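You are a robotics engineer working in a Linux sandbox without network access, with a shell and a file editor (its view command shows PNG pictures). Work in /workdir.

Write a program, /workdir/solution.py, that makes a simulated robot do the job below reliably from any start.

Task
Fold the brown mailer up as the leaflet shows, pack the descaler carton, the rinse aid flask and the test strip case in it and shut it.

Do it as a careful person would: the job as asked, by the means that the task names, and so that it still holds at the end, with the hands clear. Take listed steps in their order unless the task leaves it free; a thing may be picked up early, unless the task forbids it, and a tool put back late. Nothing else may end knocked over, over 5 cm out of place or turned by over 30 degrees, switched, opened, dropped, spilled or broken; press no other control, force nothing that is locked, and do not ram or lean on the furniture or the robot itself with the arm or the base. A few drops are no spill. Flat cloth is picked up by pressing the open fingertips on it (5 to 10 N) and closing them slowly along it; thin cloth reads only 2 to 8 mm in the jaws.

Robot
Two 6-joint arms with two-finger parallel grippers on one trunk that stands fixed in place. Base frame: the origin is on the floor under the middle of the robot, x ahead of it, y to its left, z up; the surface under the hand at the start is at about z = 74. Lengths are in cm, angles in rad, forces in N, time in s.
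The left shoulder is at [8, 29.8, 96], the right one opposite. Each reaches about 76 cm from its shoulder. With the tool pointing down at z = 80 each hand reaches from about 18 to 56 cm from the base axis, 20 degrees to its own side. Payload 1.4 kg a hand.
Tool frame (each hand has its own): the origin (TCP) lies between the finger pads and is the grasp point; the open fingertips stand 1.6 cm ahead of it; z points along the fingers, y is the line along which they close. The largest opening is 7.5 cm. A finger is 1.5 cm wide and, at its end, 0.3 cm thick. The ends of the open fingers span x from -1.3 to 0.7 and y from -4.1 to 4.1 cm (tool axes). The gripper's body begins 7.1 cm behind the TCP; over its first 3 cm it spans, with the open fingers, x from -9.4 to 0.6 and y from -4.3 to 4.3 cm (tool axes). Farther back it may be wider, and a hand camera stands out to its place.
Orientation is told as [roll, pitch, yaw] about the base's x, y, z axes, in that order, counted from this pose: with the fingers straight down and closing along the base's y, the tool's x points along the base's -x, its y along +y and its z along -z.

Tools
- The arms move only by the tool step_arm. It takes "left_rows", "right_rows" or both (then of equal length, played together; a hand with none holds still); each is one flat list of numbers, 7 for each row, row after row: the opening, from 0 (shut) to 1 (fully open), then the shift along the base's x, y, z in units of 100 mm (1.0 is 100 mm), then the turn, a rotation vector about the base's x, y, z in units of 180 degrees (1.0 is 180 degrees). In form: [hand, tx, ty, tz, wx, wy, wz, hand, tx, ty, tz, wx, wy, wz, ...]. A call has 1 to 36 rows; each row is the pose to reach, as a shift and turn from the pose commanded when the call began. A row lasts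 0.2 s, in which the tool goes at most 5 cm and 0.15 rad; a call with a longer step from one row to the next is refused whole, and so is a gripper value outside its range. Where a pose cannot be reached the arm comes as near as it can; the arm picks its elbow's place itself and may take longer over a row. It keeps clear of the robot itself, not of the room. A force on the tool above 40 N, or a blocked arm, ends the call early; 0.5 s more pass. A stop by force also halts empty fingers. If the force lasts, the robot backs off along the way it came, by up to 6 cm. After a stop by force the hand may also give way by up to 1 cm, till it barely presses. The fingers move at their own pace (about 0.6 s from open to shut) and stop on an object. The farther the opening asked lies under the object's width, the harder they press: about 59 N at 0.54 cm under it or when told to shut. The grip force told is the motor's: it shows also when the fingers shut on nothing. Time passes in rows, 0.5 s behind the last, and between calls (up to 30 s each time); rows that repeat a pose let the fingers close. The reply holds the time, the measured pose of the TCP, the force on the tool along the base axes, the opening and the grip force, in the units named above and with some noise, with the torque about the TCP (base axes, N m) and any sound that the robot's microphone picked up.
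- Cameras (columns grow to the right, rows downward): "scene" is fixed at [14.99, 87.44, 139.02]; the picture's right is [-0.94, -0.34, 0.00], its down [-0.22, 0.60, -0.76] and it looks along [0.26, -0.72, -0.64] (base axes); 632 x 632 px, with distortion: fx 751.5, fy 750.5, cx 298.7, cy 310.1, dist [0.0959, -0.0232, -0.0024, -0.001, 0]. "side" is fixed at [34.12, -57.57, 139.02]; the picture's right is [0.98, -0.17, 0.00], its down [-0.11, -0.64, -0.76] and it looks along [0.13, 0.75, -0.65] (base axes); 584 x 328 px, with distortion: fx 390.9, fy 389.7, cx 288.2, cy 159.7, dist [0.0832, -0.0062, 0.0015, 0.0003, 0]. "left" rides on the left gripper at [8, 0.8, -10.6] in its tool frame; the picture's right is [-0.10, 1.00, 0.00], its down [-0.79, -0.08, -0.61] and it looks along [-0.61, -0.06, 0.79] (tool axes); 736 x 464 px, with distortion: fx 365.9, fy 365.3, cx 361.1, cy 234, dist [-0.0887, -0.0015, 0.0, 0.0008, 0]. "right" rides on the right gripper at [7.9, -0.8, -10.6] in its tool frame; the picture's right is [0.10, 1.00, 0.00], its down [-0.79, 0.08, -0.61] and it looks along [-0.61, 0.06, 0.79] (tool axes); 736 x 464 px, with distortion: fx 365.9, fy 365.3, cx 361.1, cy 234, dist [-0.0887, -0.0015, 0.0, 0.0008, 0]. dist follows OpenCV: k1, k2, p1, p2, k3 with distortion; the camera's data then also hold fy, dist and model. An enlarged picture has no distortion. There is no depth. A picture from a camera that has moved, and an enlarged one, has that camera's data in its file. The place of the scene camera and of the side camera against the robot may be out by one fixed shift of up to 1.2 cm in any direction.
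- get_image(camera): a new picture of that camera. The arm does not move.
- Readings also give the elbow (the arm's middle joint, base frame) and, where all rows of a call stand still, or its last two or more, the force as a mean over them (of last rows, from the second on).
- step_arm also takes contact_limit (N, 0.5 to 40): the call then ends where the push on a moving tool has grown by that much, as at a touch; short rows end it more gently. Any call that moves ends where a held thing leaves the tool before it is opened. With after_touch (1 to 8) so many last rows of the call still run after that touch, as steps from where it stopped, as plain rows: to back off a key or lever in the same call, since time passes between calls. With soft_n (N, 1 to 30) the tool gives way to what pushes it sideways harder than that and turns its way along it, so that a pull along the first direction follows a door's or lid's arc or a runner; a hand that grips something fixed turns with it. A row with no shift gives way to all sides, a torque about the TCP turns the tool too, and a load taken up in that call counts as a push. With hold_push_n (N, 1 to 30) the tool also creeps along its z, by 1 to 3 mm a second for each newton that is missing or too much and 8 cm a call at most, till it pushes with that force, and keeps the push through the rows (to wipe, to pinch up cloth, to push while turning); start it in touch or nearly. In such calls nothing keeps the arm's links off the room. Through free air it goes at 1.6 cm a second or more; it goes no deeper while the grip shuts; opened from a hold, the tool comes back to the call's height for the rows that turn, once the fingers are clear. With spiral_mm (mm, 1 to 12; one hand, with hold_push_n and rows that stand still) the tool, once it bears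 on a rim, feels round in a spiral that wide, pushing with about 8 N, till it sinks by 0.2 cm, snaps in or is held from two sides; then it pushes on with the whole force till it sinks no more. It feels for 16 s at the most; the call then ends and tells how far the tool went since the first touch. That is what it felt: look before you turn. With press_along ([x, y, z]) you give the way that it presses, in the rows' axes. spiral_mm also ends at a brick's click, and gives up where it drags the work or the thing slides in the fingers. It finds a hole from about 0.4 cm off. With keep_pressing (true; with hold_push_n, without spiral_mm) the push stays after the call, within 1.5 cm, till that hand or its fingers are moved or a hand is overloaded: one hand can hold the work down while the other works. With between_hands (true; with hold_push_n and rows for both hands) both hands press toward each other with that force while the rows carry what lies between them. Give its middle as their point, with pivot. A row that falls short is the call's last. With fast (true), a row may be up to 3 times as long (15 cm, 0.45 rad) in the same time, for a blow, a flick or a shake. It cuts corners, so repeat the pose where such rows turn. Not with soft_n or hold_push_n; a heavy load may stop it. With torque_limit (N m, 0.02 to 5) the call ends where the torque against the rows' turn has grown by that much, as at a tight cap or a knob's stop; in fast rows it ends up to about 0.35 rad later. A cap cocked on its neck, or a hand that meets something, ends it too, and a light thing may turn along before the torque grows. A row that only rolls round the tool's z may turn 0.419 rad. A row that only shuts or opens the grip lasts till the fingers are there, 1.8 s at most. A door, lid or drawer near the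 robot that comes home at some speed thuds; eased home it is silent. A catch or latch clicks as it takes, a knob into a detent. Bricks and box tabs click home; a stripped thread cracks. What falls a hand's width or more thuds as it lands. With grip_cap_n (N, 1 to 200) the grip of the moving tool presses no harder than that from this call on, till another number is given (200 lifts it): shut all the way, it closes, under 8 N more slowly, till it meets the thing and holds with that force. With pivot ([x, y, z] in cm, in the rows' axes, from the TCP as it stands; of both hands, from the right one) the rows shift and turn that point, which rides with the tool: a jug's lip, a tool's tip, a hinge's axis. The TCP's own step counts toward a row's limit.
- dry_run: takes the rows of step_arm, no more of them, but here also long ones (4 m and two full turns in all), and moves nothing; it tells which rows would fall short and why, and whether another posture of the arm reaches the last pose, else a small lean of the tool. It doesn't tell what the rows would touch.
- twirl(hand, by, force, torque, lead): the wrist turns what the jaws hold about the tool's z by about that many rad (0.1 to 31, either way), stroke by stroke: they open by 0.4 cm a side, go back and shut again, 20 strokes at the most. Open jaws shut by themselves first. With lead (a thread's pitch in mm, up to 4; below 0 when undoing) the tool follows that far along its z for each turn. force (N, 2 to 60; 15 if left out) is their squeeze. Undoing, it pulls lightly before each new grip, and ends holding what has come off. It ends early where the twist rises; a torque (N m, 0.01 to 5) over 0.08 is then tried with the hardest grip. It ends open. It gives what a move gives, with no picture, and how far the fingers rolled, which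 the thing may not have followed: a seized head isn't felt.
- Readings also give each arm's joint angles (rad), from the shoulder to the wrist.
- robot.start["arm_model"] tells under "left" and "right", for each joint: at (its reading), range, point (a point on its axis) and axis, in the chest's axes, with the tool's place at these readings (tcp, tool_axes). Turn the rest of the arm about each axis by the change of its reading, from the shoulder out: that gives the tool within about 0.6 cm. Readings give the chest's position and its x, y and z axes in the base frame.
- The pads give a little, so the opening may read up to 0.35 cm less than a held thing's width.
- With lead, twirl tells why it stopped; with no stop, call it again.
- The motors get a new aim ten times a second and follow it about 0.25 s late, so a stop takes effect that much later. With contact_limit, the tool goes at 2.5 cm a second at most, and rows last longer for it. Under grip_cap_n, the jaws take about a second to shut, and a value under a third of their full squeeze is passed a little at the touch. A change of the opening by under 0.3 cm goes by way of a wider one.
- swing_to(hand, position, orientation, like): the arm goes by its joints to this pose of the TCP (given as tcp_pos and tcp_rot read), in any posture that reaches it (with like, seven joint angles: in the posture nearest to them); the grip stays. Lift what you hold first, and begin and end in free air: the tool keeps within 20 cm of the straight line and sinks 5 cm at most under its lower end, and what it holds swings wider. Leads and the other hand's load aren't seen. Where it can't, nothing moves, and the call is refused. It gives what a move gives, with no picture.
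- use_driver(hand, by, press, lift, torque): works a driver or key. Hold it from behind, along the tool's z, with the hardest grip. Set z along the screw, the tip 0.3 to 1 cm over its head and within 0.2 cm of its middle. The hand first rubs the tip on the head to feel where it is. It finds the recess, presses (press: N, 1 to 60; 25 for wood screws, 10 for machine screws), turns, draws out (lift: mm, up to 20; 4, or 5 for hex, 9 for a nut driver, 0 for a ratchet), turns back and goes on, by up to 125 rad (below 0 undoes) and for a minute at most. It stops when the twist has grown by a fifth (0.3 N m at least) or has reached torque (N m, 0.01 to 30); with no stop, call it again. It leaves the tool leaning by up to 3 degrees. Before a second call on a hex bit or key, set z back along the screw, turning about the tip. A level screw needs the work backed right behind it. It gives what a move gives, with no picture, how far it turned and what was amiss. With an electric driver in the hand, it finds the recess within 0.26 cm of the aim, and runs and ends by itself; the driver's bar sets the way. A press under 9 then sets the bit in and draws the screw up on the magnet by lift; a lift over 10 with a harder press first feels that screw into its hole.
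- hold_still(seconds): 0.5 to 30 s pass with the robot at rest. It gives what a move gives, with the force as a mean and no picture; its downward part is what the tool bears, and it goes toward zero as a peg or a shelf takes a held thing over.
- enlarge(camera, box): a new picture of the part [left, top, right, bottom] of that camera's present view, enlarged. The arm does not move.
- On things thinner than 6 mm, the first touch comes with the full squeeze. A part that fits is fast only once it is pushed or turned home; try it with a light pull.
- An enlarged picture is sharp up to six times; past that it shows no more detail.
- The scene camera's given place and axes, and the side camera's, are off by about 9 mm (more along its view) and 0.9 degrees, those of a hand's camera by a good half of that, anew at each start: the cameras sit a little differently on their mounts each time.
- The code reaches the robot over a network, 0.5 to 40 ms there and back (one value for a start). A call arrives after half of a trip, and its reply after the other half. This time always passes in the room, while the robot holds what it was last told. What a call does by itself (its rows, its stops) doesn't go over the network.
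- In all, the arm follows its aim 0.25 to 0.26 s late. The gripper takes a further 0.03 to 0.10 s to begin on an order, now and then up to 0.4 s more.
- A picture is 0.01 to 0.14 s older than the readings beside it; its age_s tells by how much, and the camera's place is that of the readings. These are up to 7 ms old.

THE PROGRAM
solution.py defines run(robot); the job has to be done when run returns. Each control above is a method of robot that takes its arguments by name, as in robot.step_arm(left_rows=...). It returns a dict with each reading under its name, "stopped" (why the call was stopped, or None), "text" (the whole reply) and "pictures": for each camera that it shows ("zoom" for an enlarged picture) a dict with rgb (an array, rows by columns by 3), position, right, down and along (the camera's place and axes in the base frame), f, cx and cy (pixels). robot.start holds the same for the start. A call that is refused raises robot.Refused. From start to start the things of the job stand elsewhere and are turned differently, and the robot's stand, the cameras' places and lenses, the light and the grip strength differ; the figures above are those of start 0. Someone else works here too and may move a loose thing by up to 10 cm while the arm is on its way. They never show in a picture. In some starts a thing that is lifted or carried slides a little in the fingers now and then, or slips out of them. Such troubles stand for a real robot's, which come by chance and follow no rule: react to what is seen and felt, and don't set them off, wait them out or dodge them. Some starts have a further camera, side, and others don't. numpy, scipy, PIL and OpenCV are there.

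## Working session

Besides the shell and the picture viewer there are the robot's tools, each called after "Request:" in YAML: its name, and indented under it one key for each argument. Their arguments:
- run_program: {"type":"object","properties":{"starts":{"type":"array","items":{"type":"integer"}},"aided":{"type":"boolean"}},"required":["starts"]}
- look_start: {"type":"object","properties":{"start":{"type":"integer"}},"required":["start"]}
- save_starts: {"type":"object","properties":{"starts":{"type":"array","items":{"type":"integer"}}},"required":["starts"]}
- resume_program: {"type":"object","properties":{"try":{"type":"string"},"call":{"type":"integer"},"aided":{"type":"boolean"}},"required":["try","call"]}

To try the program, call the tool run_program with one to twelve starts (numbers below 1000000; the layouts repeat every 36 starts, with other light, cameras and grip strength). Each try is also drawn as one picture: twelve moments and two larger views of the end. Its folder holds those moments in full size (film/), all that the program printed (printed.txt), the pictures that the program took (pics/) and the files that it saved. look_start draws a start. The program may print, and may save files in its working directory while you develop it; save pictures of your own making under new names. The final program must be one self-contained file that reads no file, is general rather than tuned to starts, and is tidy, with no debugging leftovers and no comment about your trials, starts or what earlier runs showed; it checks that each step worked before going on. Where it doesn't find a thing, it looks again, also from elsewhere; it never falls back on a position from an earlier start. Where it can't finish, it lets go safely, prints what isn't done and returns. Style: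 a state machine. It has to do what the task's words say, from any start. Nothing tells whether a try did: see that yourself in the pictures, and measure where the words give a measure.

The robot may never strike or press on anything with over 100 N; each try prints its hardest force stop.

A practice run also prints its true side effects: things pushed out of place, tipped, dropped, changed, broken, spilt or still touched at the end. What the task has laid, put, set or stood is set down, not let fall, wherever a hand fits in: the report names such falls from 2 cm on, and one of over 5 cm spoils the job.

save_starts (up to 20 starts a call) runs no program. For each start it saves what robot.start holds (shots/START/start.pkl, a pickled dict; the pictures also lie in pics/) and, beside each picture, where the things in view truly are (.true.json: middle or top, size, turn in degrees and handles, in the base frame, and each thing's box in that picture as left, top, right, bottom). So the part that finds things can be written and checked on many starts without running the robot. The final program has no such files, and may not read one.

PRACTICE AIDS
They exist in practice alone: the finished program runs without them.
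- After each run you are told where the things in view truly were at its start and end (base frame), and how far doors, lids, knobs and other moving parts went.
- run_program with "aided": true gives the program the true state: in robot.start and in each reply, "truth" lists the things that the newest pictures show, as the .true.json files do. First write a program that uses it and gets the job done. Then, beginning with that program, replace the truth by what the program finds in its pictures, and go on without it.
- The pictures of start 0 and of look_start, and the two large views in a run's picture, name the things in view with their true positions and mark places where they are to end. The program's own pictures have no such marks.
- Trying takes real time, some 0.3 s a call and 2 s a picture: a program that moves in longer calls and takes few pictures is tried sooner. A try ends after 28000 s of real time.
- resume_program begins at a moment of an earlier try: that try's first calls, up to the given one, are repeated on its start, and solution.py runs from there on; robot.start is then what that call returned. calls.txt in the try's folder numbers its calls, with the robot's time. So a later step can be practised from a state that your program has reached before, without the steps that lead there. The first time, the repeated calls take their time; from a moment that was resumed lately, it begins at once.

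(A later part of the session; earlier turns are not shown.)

View /workdir/runs/042_start20/film.png

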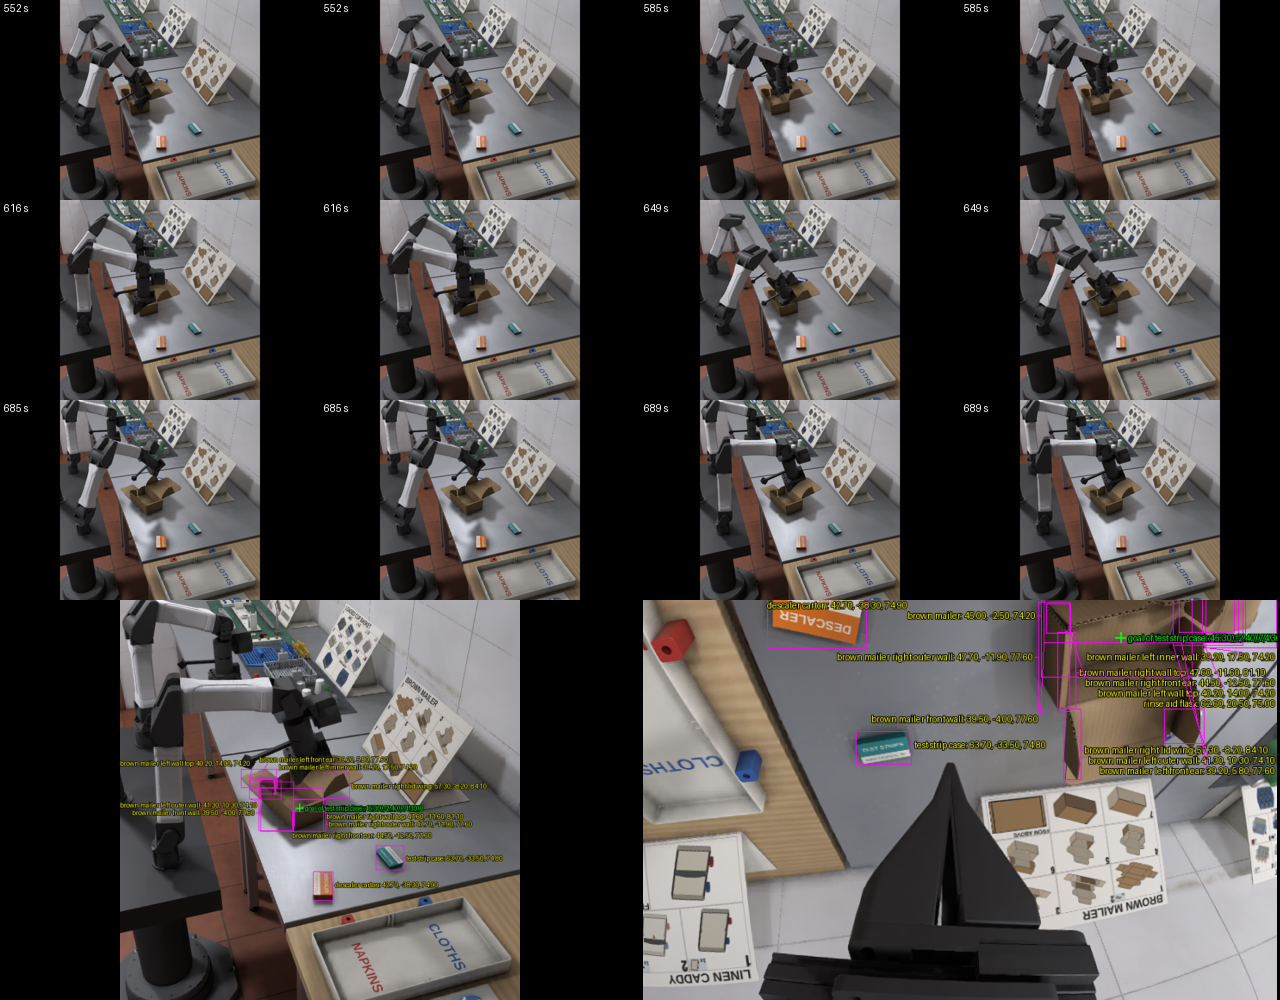

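```bash
cd /workdir; ls dev sim; wc -l dev/*.py sim/*.py
```

```text
dev:
base.py
e1.py
e10.py
e11.py
e12.py
e13.py
e14.py
e15.py
e16.py
e17.py
e18.py
e19.py
e2.py
e20.py
e21.py
e22.py
e23.py
e24.py
e3.py
e4.py
e5.py
e6.py
e7.py
e8.py
e9.py
f1.py
kin.py
mk.py
mont.py
p1.py
p2.py
p3.py
p4.py
p5.py
survey.py
t.py
tap.py
v1.py

sim:
cal.py
fing.py
go.py
lay.py
model.py
outline.py
robot.py
run
t1.py
t2.py
t3.py
t4.py
t5.py
t6.py
t7.py
top.py
   191 dev/base.py
    32 dev/e1.py
    10 dev/e10.py
    19 dev/e11.py
    12 dev/e12.py
     8 dev/e13.py
    27 dev/e14.py
     7 dev/e15.py
    27 dev/e16.py
     7 dev/e17.py
    16 dev/e18.py
    11 dev/e19.py
    22 dev/e2.py
    16 dev/e20.py
     8 dev/e21.py
     9 dev/e22.py
    21 dev/e23.py
    28 dev/e24.py
    27 dev/e3.py
    30 dev/e4.py
    18 dev/e5.py
     9 dev/e6.py
     7 dev/e7.py
    13 dev/e8.py
    25 dev/e9.py
     9 dev/f1.py
    19 dev/kin.py
     6 dev/mk.py
    21 dev/mont.py
    52 dev/p1.py
    93 dev/p2.py
    95 dev/p3.py
    63 dev/p4.py
   148 dev/p5.py
    12 dev/survey.py
    13 dev/t.py
    19 dev/tap.py
    79 dev/v1.py
    41 sim/cal.py
    21 sim/fing.py
    10 sim/go.py
    11 sim/lay.py
    72 sim/model.py
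    16 sim/outline.py
   145 sim/robot.py
    13 sim/t1.py
     6 sim/t2.py
    13 sim/t3.py
    37 sim/t4.py
    15 sim/t5.py
     7 sim/t6.py
    16 sim/t7.py
    13 sim/top.py
  1665 total
```

```bash
cd /workdir; cat dev/base.py
```

```text
import numpy as np, cv2, pickle, time
from scipy.spatial.transform import Rotation as Ro
np.set_printoptions(precision=2,suppress=True,linewidth=170)
D=np.pi/180
A=lambda *v: np.array(v,float)
def rot(v): return Ro.from_rotvec(np.asarray(v,float)).as_matrix()
def rvec(R): return Ro.from_matrix(R).as_rotvec()
def Rx(a): return rot([a*D,0,0])
def Ry(a): return rot([0,a*D,0])
def Rz(a): return rot([0,0,a*D])
def unit(v): v=np.asarray(v,float); return v/np.linalg.norm(v)
DOWN=np.diag([-1.,1,-1])
def from_rpy(r): return Ro.from_euler('xyz',r).as_matrix()@DOWN
def to_rpy(R): return Ro.from_matrix(R@DOWN).as_euler('xyz')
def aim(z,tail):
    z=unit(z); x=-np.asarray(tail,float); x=unit(x-z*(x@z)); return np.c_[x,np.cross(z,x),z]
HANDS=('left','right')
SIDE={'left':1,'right':-1}
LO=A(-2.58,-1.53,0.04,-1.535,0.04,-2.058); HI=A(3.01,2.05,3.05,1.535,3.10,2.058)
FORE=np.hypot(24.5,6.0); FORE_A=np.arctan2(6.0,24.5)
def ik(h,p,R):
    """six joint angles (mirror-free signs as read) or None"""
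    sg=SIDE[h]; W=p-4.4*R[:,0]-16.63*R[:,2]-A(6,30*sg,96)
    a=np.arctan2(W[1],W[0]); u=A(np.cos(a),np.sin(a),0); n=A(-u[1],u[0],0)
    z=R[:,2]; b=np.arcsin(np.clip(z@n,-1,1)); ph=np.arctan2(-(z@u),-z[2])
    r=np.hypot(W[0],W[1])-2+7.4*np.sin(ph); e=W[2]+7.4*np.cos(ph); d=np.hypot(r,e)
    c=(d*d+26.4**2-FORE**2)/(2*d*26.4)
    if abs(c)>1: return None
    q2=np.arctan2(r,e)-np.arccos(c)
    q3=np.arctan2(r-26.4*np.sin(q2),e-26.4*np.cos(q2))+FORE_A-q2
    R5=rot(A(0,0,a))@rot(A(0,ph,0))@rot(A(b,0,0))@DOWN; M=R5.T@R
    g=np.arctan2(M[1,0],M[0,0])
    return A(-sg*a,q2,q3,ph+np.pi-q2-q3,np.pi/2+sg*b,-sg*g)
def fk(h,q):
    sg=SIDE[h]; a=-sg*q[0]; ph=q[1]+q[2]+q[3]-np.pi; Y=rot(A(0,0,a))
    f=q[1]+q[2]-FORE_A
    W=A(2+26.4*np.sin(q[1])+FORE*np.sin(f)-7.4*np.sin(ph),0,26.4*np.cos(q[1])+FORE*np.cos(f)-7.4*np.cos(ph))
    R=Y@rot(A(0,ph,0))@rot(A(sg*(q[4]-np.pi/2),0,0))@DOWN@rot(A(0,0,-sg*q[5]))
    return A(6,30*sg,96)+Y@W+4.4*R[:,0]+16.63*R[:,2],R
def margin(h,p,R):
    q=ik(h,p,R)
    return -9 if q is None else min((q-LO).min(),(HI-q).min(),q[2]-FORE_A-0.2)
KP=A(80,80,80,10,10,10)
class Rig:
    def __init__(s,robot):
        s.robot=robot; s.r=robot.start; s.log=[]; s.quiet=False
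        if 'left_tcp_pos' not in s.r: s.r=robot.hold_still(seconds=0.5)
        s.off={h:np.zeros(6) for h in HANDS}; s.cap={h:200 for h in HANDS}
        s.cmd={h:s.read(h) for h in HANDS}; s.des=dict(s.cmd); s.grip={h:min(1,s.r[h+'_gripper_width']/7.5) for h in HANDS}
        s.band={h:np.array([[-.25,-1.3,-1.0,-.9,-.6,-.6],[.25,1.3,.8,.9,.6,.6]])*D for h in HANDS}
        s.dirn={h:np.zeros(6) for h in HANDS}; s.push={h:np.zeros(6) for h in HANDS}
    def read(s,h): return A(*s.r[h+'_tcp_pos']),from_rpy(s.r[h+'_tcp_rot'])
    def pose(s,h): return fk(h,s.q(h))
    def force(s,h): return A(*s.r[h+'_force'])
    def q(s,h): return np.delete(A(*s.r[h+'_joint angles']),2)+s.off[h]
    def comp(s,h,q,w=None):
        w=s.push[h] if w is None else w
        if w.any(): q=q+(jac(h,q).T@A(*(w[:3]/100),*w[3:]))/KP
        lo,hi=s.band[h]; return fk(h,np.clip(q-s.off[h]+(lo+hi)/2+(hi-lo)/2*s.dirn[h],LO,HI))
    def send(s,seq,kw={}):
        hs=list(seq); N=len(seq[hs[0]])
        for a in range(0,N,36):
            args={}
            for h in hs:
                p0,R0=s.cmd[h]
                args[h+'_rows']=[float(x) for p,R,g in seq[h][a:a+36] for x in (min(1,max(0,g)),*((p-p0)/10),*(rvec(R@R0.T)/np.pi))]
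            s.r=s.robot.step_arm(**args,**kw)
            for h in hs:
                p,R,g=seq[h][a:a+36][-1]; s.cmd[h]=(p,R); s.grip[h]=g
            s.log.append((s.r['t'],{h:(s.cmd[h],s.des[h],s.q(h),A(*s.force(h),*s.r[h+'_torque'])) for h in HANDS}))
            extra=[l for l in s.r['text'].split('\n') if not l.startswith(('t:','left_','right_','chest','left joints','right joints','stops so far'))]
            if extra: print('  !!',s.r['t'],' | '.join(extra))
            if s.r['stopped'] or 'out of reach' in s.r['text']:
                for h in hs: s.cmd[h]=s.read(h); s.des[h]=s.pose(h); s.dirn[h][:]=0; s.push[h]=np.zeros(6)
                return False
        return True
    def play(s,step=2.5,turn=0.1,hold=0,kw={},free=False,**paths):
        """paths: hand -> list of (p,R,grip), same length; played together"""
        hs=list(paths); seq={h:[] for h in hs}; last={h:(*s.des[h],s.grip[h],s.push[h]) for h in hs}
        for k in range(len(paths[hs[0]])):
            n=1; tg={}
            for h in hs:
                p,R,g,w=(*paths[h][k],np.zeros(6))[:4]; p0,R0,g0,w0=last[h]
                tg[h]=(p0 if p is None else np.asarray(p,float),R0 if R is None else R,g0 if g is None else g,w0 if w is None else w)
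                n=max(n,int(np.ceil(np.linalg.norm(tg[h][3][:3]-w0[:3])/4-1e-6)))
                n=max(n,int(np.ceil(np.linalg.norm(tg[h][0]-p0)/step-1e-6)),int(np.ceil(np.linalg.norm(rvec(tg[h][1]@R0.T))/turn-1e-6)))
            for h in hs:
                p,R,g,f=tg[h]; p0,R0,g0,f0=last[h]; w=rvec(R@R0.T)
                for i in range(1,n+1): seq[h].append((p0+(p-p0)*i/n,rot(w*i/n)@R0,g0+(g-g0)*i/n,f0+(f-f0)*i/n))
                last[h]=tg[h]
        for h in hs:
            for p,R,g,f in seq[h]:
                if margin(h,p,R)<0: raise RuntimeError('out of reach %s %s %s'%(h,p,ik(h,p,R)))
        out={}; q_before={h:s.q(h) for h in hs}
        for h in hs:
            q0=ik(h,*s.des[h]); out[h]=[]
            for p,R,g,f in seq[h]:
                q=ik(h,p,R); s.dirn[h]=np.clip(s.dirn[h]+np.clip((q-q0)/(0.15*D),-1,1),-1,1); q0=q
                out[h].append((*s.comp(h,q,f),g))
            out[h]+=[out[h][-1]]*hold
            s.des[h]=seq[h][-1][:2]; s.push[h]=seq[h][-1][3]
        ok=s.send(out,kw)
        if ok and free:
            for h in hs: s.learn(h,q_before[h])
        return ok
    def learn(s,h,q0):
        q=s.q(h); e=ik(h,*s.cmd[h])+s.off[h]-q
        for j in range(6):
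            d=s.dirn[h][j]
            if abs(d)>0.99 and ((q[j]-q0[j])*d>0.1*D or (e[j]-s.band[h][int(d>0),j])*d>0) and abs(e[j])<2.5*D:
                s.band[h][int(d>0),j]+=0.6*(e[j]-s.band[h][int(d>0),j])
    def dry(s,**paths):
        args={}
        for h in paths:
            p0,R0=s.cmd[h]; args[h+'_rows']=[float(x) for p,R,g in paths[h] for x in (g,*((p-p0)/10),*(rvec(R@R0.T)/np.pi))]
        return s.robot.dry_run(**args)['text']
    def go(s,h,p=None,R=None,g=None,**k): return s.play(**{h:[(p,R,g,None)]},**k)
    def travel(s,h,p,R,g=None,**k):
        q0=ik(h,*s.des[h]); q1=ik(h,p,R)
        if margin(h,p,R)<0: raise RuntimeError('out of reach %s %s %s'%(h,p,q1))
        n=int(max(np.abs(q1-q0).max()/0.11,np.linalg.norm(p-s.des[h][0])/3.5))+1
        return s.play(**{h:[(*fk(h,q0+(q1-q0)*i/n),g) for i in range(1,n+1)]},step=4.4,turn=0.135,**k)
    def err(s,h):
        pm,Rm=s.pose(h); p,R=s.des[h]; return p-pm,rvec(R@Rm.T)
    def settle(s,*hs,tol=0.15,n=4):
        for i in range(n):
            todo=[h for h in hs if np.linalg.norm(s.err(h)[0])>tol]
            if not todo: break
            q0={h:s.q(h) for h in todo}; seq={}
            for h in todo:
                q=ik(h,*s.des[h]); e=q-q0[h]
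                s.dirn[h]=np.where(abs(e)>A(.06,.08,.08,.15,.15,.4)*D,np.sign(e),s.dirn[h]*0.5)
                seq[h]=[(*s.comp(h,q),s.grip[h])]*2
            s.send(seq)
            for h in todo: s.learn(h,q0[h])
    def show(s,h,tag=''):
        p,R=s.pose(h); e,w=s.err(h); print(tag,'t%.1f'%s.r['t'],h[0],'p',p,'err',e,'w',np.round(w/D,1),'F',s.force(h),'g',s.r[h+'_gripper_width'])
    def pic(s,c):
        r=s.robot.get_image(camera=c); s.truth=r.get('truth'); return r['pictures'][c]
    def zoom(s,c,P,rad):
        k=s.robot.start['pictures'].get(c) or s.pic(c)
        q=np.asarray(P)-k['position']; z=q@k['along']
        u=k['cx']+k['f']*q@k['right']/z; v=k['cy']+k['f']*q@k['down']/z; d=k['f']*rad/z
        H,W=k['rgb'].shape[:2]
        r=s.robot.enlarge(camera=c,box=[int(max(u-d,0)),int(max(v-d,0)),int(min(u+d,W)),int(min(v+d,H))]); s.truth=r.get('truth')
        return r['pictures']['zoom']
def things(r):
    t=r['truth'] if isinstance(r,dict) and 'truth' in r else r
    if isinstance(t,dict): t=t['things']
    return {x['name'].replace('brown mailer ','').replace('brown ',''):x for x in t}
def angles(r):
    T=things(r); m=T.get('mailer')
    ab=lambda n:''.join(w[0] for w in n.split()).upper()
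    return (('%s y%s t%s '%(m['centre'],m['yaw'],m['tilt'])) if m else '')+' '.join('%s=%.0f'%(ab(n),T[n]['now']) for n in sorted(T) if 'now' in T[n])

class Frame:
    def __init__(s,c,yaw): s.c=A(c[0],c[1],74.0); s.R=Rz(yaw); s.yaw=yaw
    def P(s,*v): return s.c+s.R@A(*v)
    def V(s,*v): return s.R@A(*v)
    def tool(s,tip,z,tail,g=0,off=(0,0,1.6),f=(0,0,0)):
        R=aim(s.V(*z),s.V(*tail)); F=s.V(*f); return s.P(*tip)-R@A(*off),R,g,A(*F,*np.cross(R@A(*off)/100,F))
def truth_frame(r):
    m=things(r)['mailer']; return Frame(m['centre'],m['yaw'])
sn=lambda a:np.sin(a*D); cs=lambda a:np.cos(a*D)
def project(k,P):
    q=np.asarray(P,float)-k['position']; z=q@k['along']; z=np.where(z>0.5,z,np.nan)
    x=q@k['right']/z; y=q@k['down']/z
    if 'dist' in k:
        k1,k2,p1,p2,k3=k['dist']; r2=x*x+y*y; r2=np.where(r2<2.2,r2,np.nan); s=1+r2*(k1+r2*(k2+r2*k3))
        x,y=x*s+2*p1*x*y+p2*(r2+2*x*x),y*s+p1*(r2+2*y*y)+2*p2*x*y
    return np.stack([k['cx']+k['f']*x,k['cy']+k.get('fy',k['f'])*y],-1)
def rays(k,uv):
    uv=np.asarray(uv,float); x=(uv[...,0]-k['cx'])/k['f']; y=(uv[...,1]-k['cy'])/k.get('fy',k['f'])
    if 'dist' in k:
        k1,k2,p1,p2,k3=k['dist']; a,b=x,y
        for _ in range(8):
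            r2=x*x+y*y; s=1+r2*(k1+r2*(k2+r2*k3))
            x,y=(a-2*p1*x*y-p2*(r2+2*x*x))/s,(b-p1*(r2+2*y*y)-2*p2*x*y)/s
    return x[...,None]*k['right']+y[...,None]*k['down']+k['along']
def on_plane(k,uv,z):
    d=rays(k,uv); return k['position']+d*((z-k['position'][2])/d[...,2])[...,None]
def sample(k,P):
    uv=np.nan_to_num(project(k,P),nan=-99).astype(np.float32)
    return cv2.remap(k['rgb'],uv[...,0],uv[...,1],cv2.INTER_LINEAR)
def jac(h,q,off=(0,0,0)):
    """6x6: tip velocity (cm) and turn (rad) per joint rad"""
    p0,R0=fk(h,q); J=np.zeros((6,6))
    for j in range(6):
        d=np.zeros(6); d[j]=1e-5; p,R=fk(h,q+d)
        J[:3,j]=(p+R@A(*off)-p0-R0@A(*off))/1e-5; J[3:,j]=rvec(R@R0.T)/1e-5
    return J
```

```bash
cd /workdir; cat dev/p5.py
```

```text
from itertools import product
X,Y,Z=np.eye(3)
HAND={1:'right',-1:'left'}
OTHER={'left':'right','right':'left'}
def way(o,a): return o*cs(a)+Z*sn(a)
def W(tip,z,tail,g=0,f=(0,0,0),jaw=None,lean=0):
    """waypoint in the box frame; jaw: direction of the finger whose tip is placed"""
    R=aim(z,tail)@Ry(-lean); off=A(0.6*np.clip(lean/8,-1,1),0 if jaw is None else np.sign(R[:,1]@jaw)*3.75*g,1.6)
    return A(*tip)-R@off,R,g,A(*f,*np.cross(R@off/100,f))
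def world(F,path): return [(F.c+F.R@p,F.R@R,g,A(*F.R@w[:3],*F.R@w[3:])) for p,R,g,w in path]
def turned(path,about,Q,shift=0): return [(about+Q@(p-about)+shift,Q@R,g,A(*Q@w[:3],*Q@w[3:])) for p,R,g,w in path]
def loaded(w,f,m=(0,0,0)): return w[0],w[1],w[2],A(*f,*m)
def opened(w,g): return w[0],w[1],g,w[3]
def drawn(w,d,g=None): return w[0]-d*w[1][:,2],w[1],w[2] if g is None else g,np.zeros(6)
def raised(w,d,g=None): return w[0]+d*Z,w[1],w[2] if g is None else g,np.zeros(6)
FINGER=np.array([(-0.2,0.2,0.7,0.9),(-1.2,0.3,-1.7,1.8),(-1.4,0.9,-4.6,2.2),(-5,0.7,-5,1.8),(-8,0.3,-6,1.5)])
BODY=np.array([(x,y,-8,2.0) for x in (-1,-7.8) for y in (-2.8,0,2.8)]+[(-4.4,y,-8.8,2.2) for y in (-3.4,3.4)]+[(-4.4,0,z,3.3) for z in (-11.5,-15.5,-19)]+[(1,0,-13,1),(4.5,0,-12.5,1),(8.5,0,-11.3,1.9)])
def balls(h,p,R,g,q=None):
    q=ik(h,p,R) if q is None else q; a=-SIDE[h]*q[0]; u=A(np.cos(a),np.sin(a),0); d=lambda t:u*np.sin(t)+Z*np.cos(t)
    B=np.vstack([(FINGER+(0,3.75*g,0,0))*(1,k,1,1) for k in (1,-1)]+[BODY]); B[:,:3]=p+B[:,:3]@R.T
    S=A(6,30*SIDE[h],96)+2*u; E=S+26.4*d(q[1]); J=E+FORE*d(q[1]+q[2]-FORE_A); ph=q[1]+q[2]+q[3]-np.pi; Wc=J-7.4*d(ph); n=d(ph+np.pi/2); K=E+6*d(q[1]+q[2]-np.pi/2)
    arm=[(*(Wc+4.5*n),3.8),(*J,4.6)]+[(*(K+(J-K)*t),4.0) for t in (0.05,0.25,0.45,0.65,0.82)]+[(*E,5.0)]+[(*(S+(E-S)*t),4.2) for t in (0.5,0.75)]
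    return np.vstack([B,arm])
def gap(B,C): return (np.linalg.norm(B[:,None,:3]-C[None,:,:3],axis=2)-B[:,None,3]-C[None,:,3]).min()
def room(B): return min((np.hypot(np.maximum(B[:-3,0]-15,0),np.maximum(B[:-3,2]-89,0))-B[:-3,3]).min(),(B[10:,2]-B[10:,3]).min()-74)
def ease(h,path):
    """how easily the hand follows a path (above 0: it can), and the room it sweeps"""
    m=1; swept=[]
    for p,R,g,w in path:
        q=ik(h,p,R); m=min(m,(margin(h,p,R)-0.03)/0.25,-1 if q is None else (q[2]-FORE_A-0.4)/0.5)
        if m<0: return m-1,None
        swept.append(balls(h,p,R,g)); m=min(m,(room(swept[-1])-0.8)/3)
    return m,np.vstack(swept)
def pry(H,o,L,tail,lean,top=28,N=21):
    a0=max(L+0.7-7.5,-0.5); wide=L+0.7-a0; P=H+o*a0+0.3*Z
    def w(a,width,up=0,f=0,edge=0):
        p,R,g,F=W(P+up*Z,-way(o,a+90),tail,width/7.5,-f*Z,-o,lean); F[3:]+=np.cross(o*0.07,-edge*Z); return p,R,g,F
    sq=lambda w,by=1.0:opened(w,w[2]-by/7.5)
    return dict(over=[w(-2,wide,6),w(-2,wide,0.9)],press=[w(-2,wide,0,3),w(-2.3,wide,0,N,2)],close=[sq(w(-2.3,L-a0,0,N,2))],
        lift=[sq(w(a,L-a0*cs(a),0,N,-a/20)) for a in np.linspace(0,top,5)[1:]],leave=[w(top,7.5,0,N),w(top,7.5,0.3,2),w(top-4,7.5,2),w(top/2,7.5,6)])
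def wedge(H,o,L,tail,lean,t,top,k,a0=10,pre=5.5,rest=88):
    r=L-1.2; k=1.2*k; shut=t>22; full=0 if shut else 7.5; H=H+0.3*o*shut
    def w(a,r,width,f=(0,0,0),up=0,t=t): return W(H+way(o,a)*r+(0.15+up)*Z+0.15*way(o,a-90)*min(1,a/60),-way(o,90-t),tail,width/7.5,f,o,lean)
    def at(a):
        e=90-t; bite=np.interp(a,(a0,35,70),(L*sn(a0)-0.3,L*sn(a0)-0.3,L-r)); Ft=k*(0.47*a+5)*D/(L/100 if a<e else r/100)
        f=Ft*way(o,a+90)-np.interp(a,(30,70,100,140),(pre,3,2.5,1))*way(o,a); wd=np.interp(a,(20,80),(full,0.4*full))
        if a<e: return W(H+0.15*Z+way(o,a)*L-bite*way(o,e-12*shut),-way(o,e),tail,wd/7.5,f,o,lean)
        return w(a,r,wd,f)
    low=0.15 if t>4 else 0.35; first=at(a0)
    return dict(over=[w(0,L+1,full,up=6),w(0,L+1,full,up=low+0.1)],meet=[raised(first,0),first],lift=[at(a) for a in np.arange(a0+10,91,10)],
        fold=[at(a) for a in np.linspace(100,top,6)],back=[at(a) for a in np.linspace(top,rest+10,4)[1:]]+[loaded(at(rest),(0,0,0))])
def holder(P,tail,lean,tilt=0,g=1,f=25):
    z=-way(np.cross(tail,Z),90+tilt); w=lambda up,f=0:W(A(*P,0.3+up),z,tail,g,-f*Z,lean=lean)
    return dict(over=[w(11),w(0.8)],press=[w(0,3),w(0,3),w(0,f)],leave=[w(0),w(1.5),w(11)])
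def clamp(P,z,tail,lean): return W(P,z,tail,0,lean=lean)
def flat(m): return [w for part in m.values() for w in part]
def ends(m): return [w for part in m.values() for w in (part[0],part[len(part)//2],part[-1])]
FLAP={'front wall':(A(0,-5.39,0),-Y,6.91,0.317),'right lid wing':(A(8.72,18.3,0),X,6.0,0.16),'left lid wing':(A(-8.72,18.3,0),-X,6.0,0.16),
      'right inner wall':(A(17.41,0,0),X,6.89,0.086),'left inner wall':(A(-17.41,0,0),-X,6.89,0.086)}
def ranked(F,options):
    out=[]
    for h,m,cost,tag in options:
        e,B=ease(h,world(F,ends(m)))
        if e>0: out.append((e-cost,h,m,B,tag))
    return sorted(out,key=lambda x:-x[0])
def plan_pry(F,name,hands=HANDS):
    H,o,L,k=FLAP[name]; n=np.cross(Z,o)
    return ranked(F,((h,pry(H+d*n,o,L,sg*n,lean,top),abs(lean)/60+(30-top)/12,(d,sg,lean,top)) for h in hands for d in ((-7,-3.5,3.5,7) if 'front' in name else (0,)) for sg in (1,-1) for lean in (-14,0,12,22,30) for top in (26,30)))
def plan_wedge(F,name,top,spots,hands=HANDS):
    H,o,L,k=FLAP[name]; n=np.cross(Z,o); best=None
    for h in hands:
        push=ranked(F,((h,wedge(H+d*n,o,L,sg*n,lean,t,top,k),abs(lean)/100+max(0,20-t+12*(t>22))/50,(d,sg,lean,t)) for d in ((-7,-3.5,3.5,7) if 'front' in name else (0,)) for sg in (1,-1) for lean in (-15,0,15,28) for t in (0,10,20,25,32)))[:20]
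        hold=ranked(F,((OTHER[h],holder(P,Rz(a)@X,lean),c,(P,a,lean)) for P,c in spots for a in range(0,360,45) for lean in (-20,0,18,30)))
        for a in push:
            for b in hold:
                sc=min(a[0],b[0])+0.2*(a[0]+b[0])-abs((A(*b[4][0],0)-H)@n-a[4][0])/25
                if best and sc<best[0]: continue
                g=gap(a[3],balls(b[1],*world(F,b[2]['press'])[0][:3])); sc-=max(0,6-g)/5
                if g>3.5 and (not best or sc>best[0]): best=(sc,a,b,g)
    return best
BASE_SPOTS=[((x,y),0) for x in (-7,-3.5,0,3.5,7) for y in (-1,1)]
class Job:
    def __init__(s,robot):
        s.G=Rig(robot); s.robot=robot; s.F=truth_frame(s.G.r); s.held={}; s.ang={}; s.shots=True; s.sim=type(getattr(robot,'_r',robot)).__name__=='Sim'
    def look(s,h=None):
        if not s.sim and ('mailer' not in things(s.G.r) or h=='all'):
            s.note(); s.G.zoom('side',s.F.P(0,3,3),12); s.G.r['truth']=s.G.truth
        s.F=truth_frame(s.G.r); s.note()
    def note(s): s.ang.update({n:t['now'] for n,t in things(s.G.r).items() if 'now' in t})
    def mark(s,tag,h=None):
        r=s.G.r; s.note(); print('%-9s'%tag,'t%.0f'%r['t'],' '.join(w for w in angles(r).split() if not w.endswith(('=0','=-0','=1','=-1'))),*(['| e',s.F.R.T@s.G.err(h)[0],'w',np.round(s.F.R.T@s.G.err(h)[1]/D),'F',np.round(s.F.R.T@s.G.force(h)),'g',r[h+'_gripper_width'],r[h+'_gripper_force']] if h else []))
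        if s.sim: s.robot.snap(tag); s.robot.report()
    def shot(s,cams=('side',),at=(0,5,5),rad=22):
        if not s.sim and s.shots:
            for c in cams: s.G.zoom(c,s.F.P(*at),rad)
    def move(s,h,path,**k): return s.G.play(**{h:world(s.F,path)},**k)
    def wait(s,t): s.G.r=s.robot.hold_still(seconds=t)
    def park(s,h):
        p,R=s.G.des[h]; s.G.go(h,A(p[0],p[1],max(p[2],88)),R); s.G.travel(h,A(30,36*SIDE[h],96),DOWN)
    def over(s,h,w,z=87):
        (p,R,g,_),=world(s.F,[w]); s.G.travel(h,A(p[0],p[1],max(p[2],z)),R,g)
    def hold(s,h,m):
        s.over(h,m['over'][0]); s.move(h,m['over'],step=2,hold=1,free=True); s.move(h,m['press'],step=0.4); s.held[h]=m
    def let_go(s,h): s.move(h,s.held.pop(h)['leave'],step=1.5)
    def pry(s,name,hands=HANDS):
        sc,h,m,B,tag=plan_pry(s.F,name,hands)[0]; print('pry',name,h,tag,round(sc,2))
        s.over(h,m['over'][0]); s.move(h,m['over'],hold=1,free=True); s.G.settle(h); s.move(h,m['press'],step=0.4,hold=1); s.mark('pressed',h)
        s.move(h,m['close'],hold=4,kw=dict(grip_cap_n=13)); s.mark('pinched',h); s.move(h,m['lift'],step=2,turn=0.1,hold=8); s.mark('tilted',h)
        s.move(h,m['leave'],step=1.5,kw=dict(grip_cap_n=200)); s.look(h); s.mark('pried'); return h
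    def wedge(s,name,top,spots,hands=HANDS,wait=10):
        sc,a,b,g=plan_wedge(s.F,name,top,spots,hands); print('wedge',name,a[1],a[4],'hold',b[4],'gap %.1f score %.2f'%(g,sc)); h,m=a[1:3]
        s.park(h); s.hold(b[1],b[2]); s.over(h,m['over'][0]); s.move(h,m['over'],hold=1,free=True); s.G.settle(h); s.mark('beside',h)
        s.move(h,m['meet'],step=0.5,hold=1); s.mark('met',h); s.move(h,m['lift'][:3],step=1); s.mark('lifting',h); s.move(h,m['lift'][3:],step=1); s.mark('lifted',h)
        if top>100: s.move(h,m['fold'],step=1); s.mark('folded',h); s.wait(wait); s.mark('held',h); s.move(h,m['back'],step=1.5); s.mark('eased',h)
        return h,m
    def carry(s,h,grip,c,yaw):
        F0=s.F; n=int(max(abs(yaw-F0.yaw)/6,np.linalg.norm(A(*c)-F0.c[:2])/1.5))+2
        Fs=[Frame(F0.c[:2]+(A(*c)-F0.c[:2])*u,F0.yaw+(yaw-F0.yaw)*u) for u in np.linspace(0,1,n)]
        s.G.play(**{h:[world(F,[raised(grip,0.4)])[0] for F in Fs]+world(Fs[-1],[grip])},turn=0.13,hold=1); s.F=Fs[-1]; s.G.settle(h); s.mark('carried',h)
def ear(k,j,wall0=84,wall=89):
    """k: right/left, j: back/front"""
    H=A(k*9.49,j*5.39,0.15); top=149 if j>0 else 155
    def w(e,g=0,m=0,wall=wall,e_at=None,r=3.4,out=0):
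        up=way(j*Y,wall); n=way(j*Y,wall+90); d=k*X*cs(e)+n*sn(e); d2=d if e_at is None else k*X*cs(e_at)+n*sn(e_at)
        p,R,g,_=W(H+r*d2+4.6*up-out*n,-up,-j*d,g,lean=22*(j>0)); return p,R,g,A(0,0,0,*(m*0.128*(0.47*e+5)*D*np.cross(d,-k*X*sn(e)+n*cs(e))))
    e0=0 if j>0 else 22
    first=w(e0,0.45,0,wall0,0,3.2,0.2*(j<0))
    return dict(over=[raised(first,7),first],shut=[w(e0+8,0.3,0,wall0),w(e0+8,0,0,wall0)],fold=[w(e,0,1) for e in np.linspace(e0+20,top,12)],back=[w(e,0,(e-90)/70) for e in np.linspace(top,92,6)[1:]],leave=[w(92,0.25),w(92,0.25),raised(w(92,0.25),7)])
def side_point(k,a,b,r):
    o=k*X; return A(k*9.82,-0.4,0.15)+6.91*way(o,a)+0.68*way(o,a+b/2)+r*way(o,a+b)+0.15*way(o,a+b-90)
def roll(k,lean=22):
    o=k*X
    def w(a,b,r,t,width,f=(0,0,0),back=0): return W(side_point(k,a,b,r)+back*o,-way(o,90-t),Y,width/7.5,f,-o,lean)
    def edge(a,b,bite,pre):
        return W(side_point(k,a,b,6.89)+0.3*o-bite*way(o,70),-way(o,58),Y,0,-pre*way(o,a+b/2)+1.5*way(o,a+b+90),-o,lean)
    start=W(A(k*25.5,-0.4,0.4),-way(o,58),Y,0,lean=lean)
    return dict(over=[raised(start,6),start],meet=[edge(0,11,0.9,2.5)],lift=[edge(8,18,0.9,3),edge(16,24,1.0,2.5),edge(26,30,1.8,2),edge(36,36,3.2,1)],
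      curl=[w(46,44,3.3,33,0,-2.5*o,0.3),w(60,50,3.3,35,0,-3*o,0.3),w(74,58,3.3,38,3,3*way(o,215),0.2),w(84,72,3.3,38,7.5,3*way(o,225)),w(90,88,3.3,36,7.5,3*way(o,240))],
      home=[w(91,90,3.3,34,4.5,-2*Z)],down=[w(91,b,3.3,t,(0.68*sn(b/2)+3.3*sn(b)-0.15*cs(b)+0.1)/cs(t)-0.35,-f*Z) for b,t,f in ((110,26,3),(130,17,3),(150,8,2),(168,2,1))],
      shut=[w(90,180,3.5,0,0.98),opened(w(90,180,3.5,0,0.98),0)],leave=[opened(w(90,180,3.5,0,0.98),0.35),raised(w(90,180,3.5,0,0.98),8,0.35)])
def do_ear(s,k,j):
    h=HAND[k]; m=ear(k,j,s.ang['back wall' if j>0 else 'front wall']); s.over(h,m['over'][0],90); s.move(h,m['over'],hold=1,free=True); s.G.settle(h); s.move(h,m['shut'],hold=3); s.mark('ear held',h)
    s.move(h,m['fold'][:6],turn=0.13); s.mark('ear half',h); s.move(h,m['fold'][6:],turn=0.13); s.mark('ear over',h); s.wait(6.5+1.5*j); s.move(h,m['back'],turn=0.13); s.mark('ear back',h); s.move(h,m['leave']); s.mark('ear free')
def do_side(s,k):
    h=HAND[k]; m=roll(k); s.over(h,m['over'][0],88); s.move(h,m['over'],hold=1,free=True); s.G.settle(h); s.move(h,m['meet'],step=0.5,hold=1); s.mark('met',h)
    for part in ('lift','curl','home','down'):
        for w in m[part]: s.move(h,[w],step=1); s.mark(part,h)
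    s.move(h,m['shut'],hold=4); s.mark('shut',h); s.shot(at=(0,0,4),rad=16); s.move(h,m['leave'],hold=1); s.mark('left')
```

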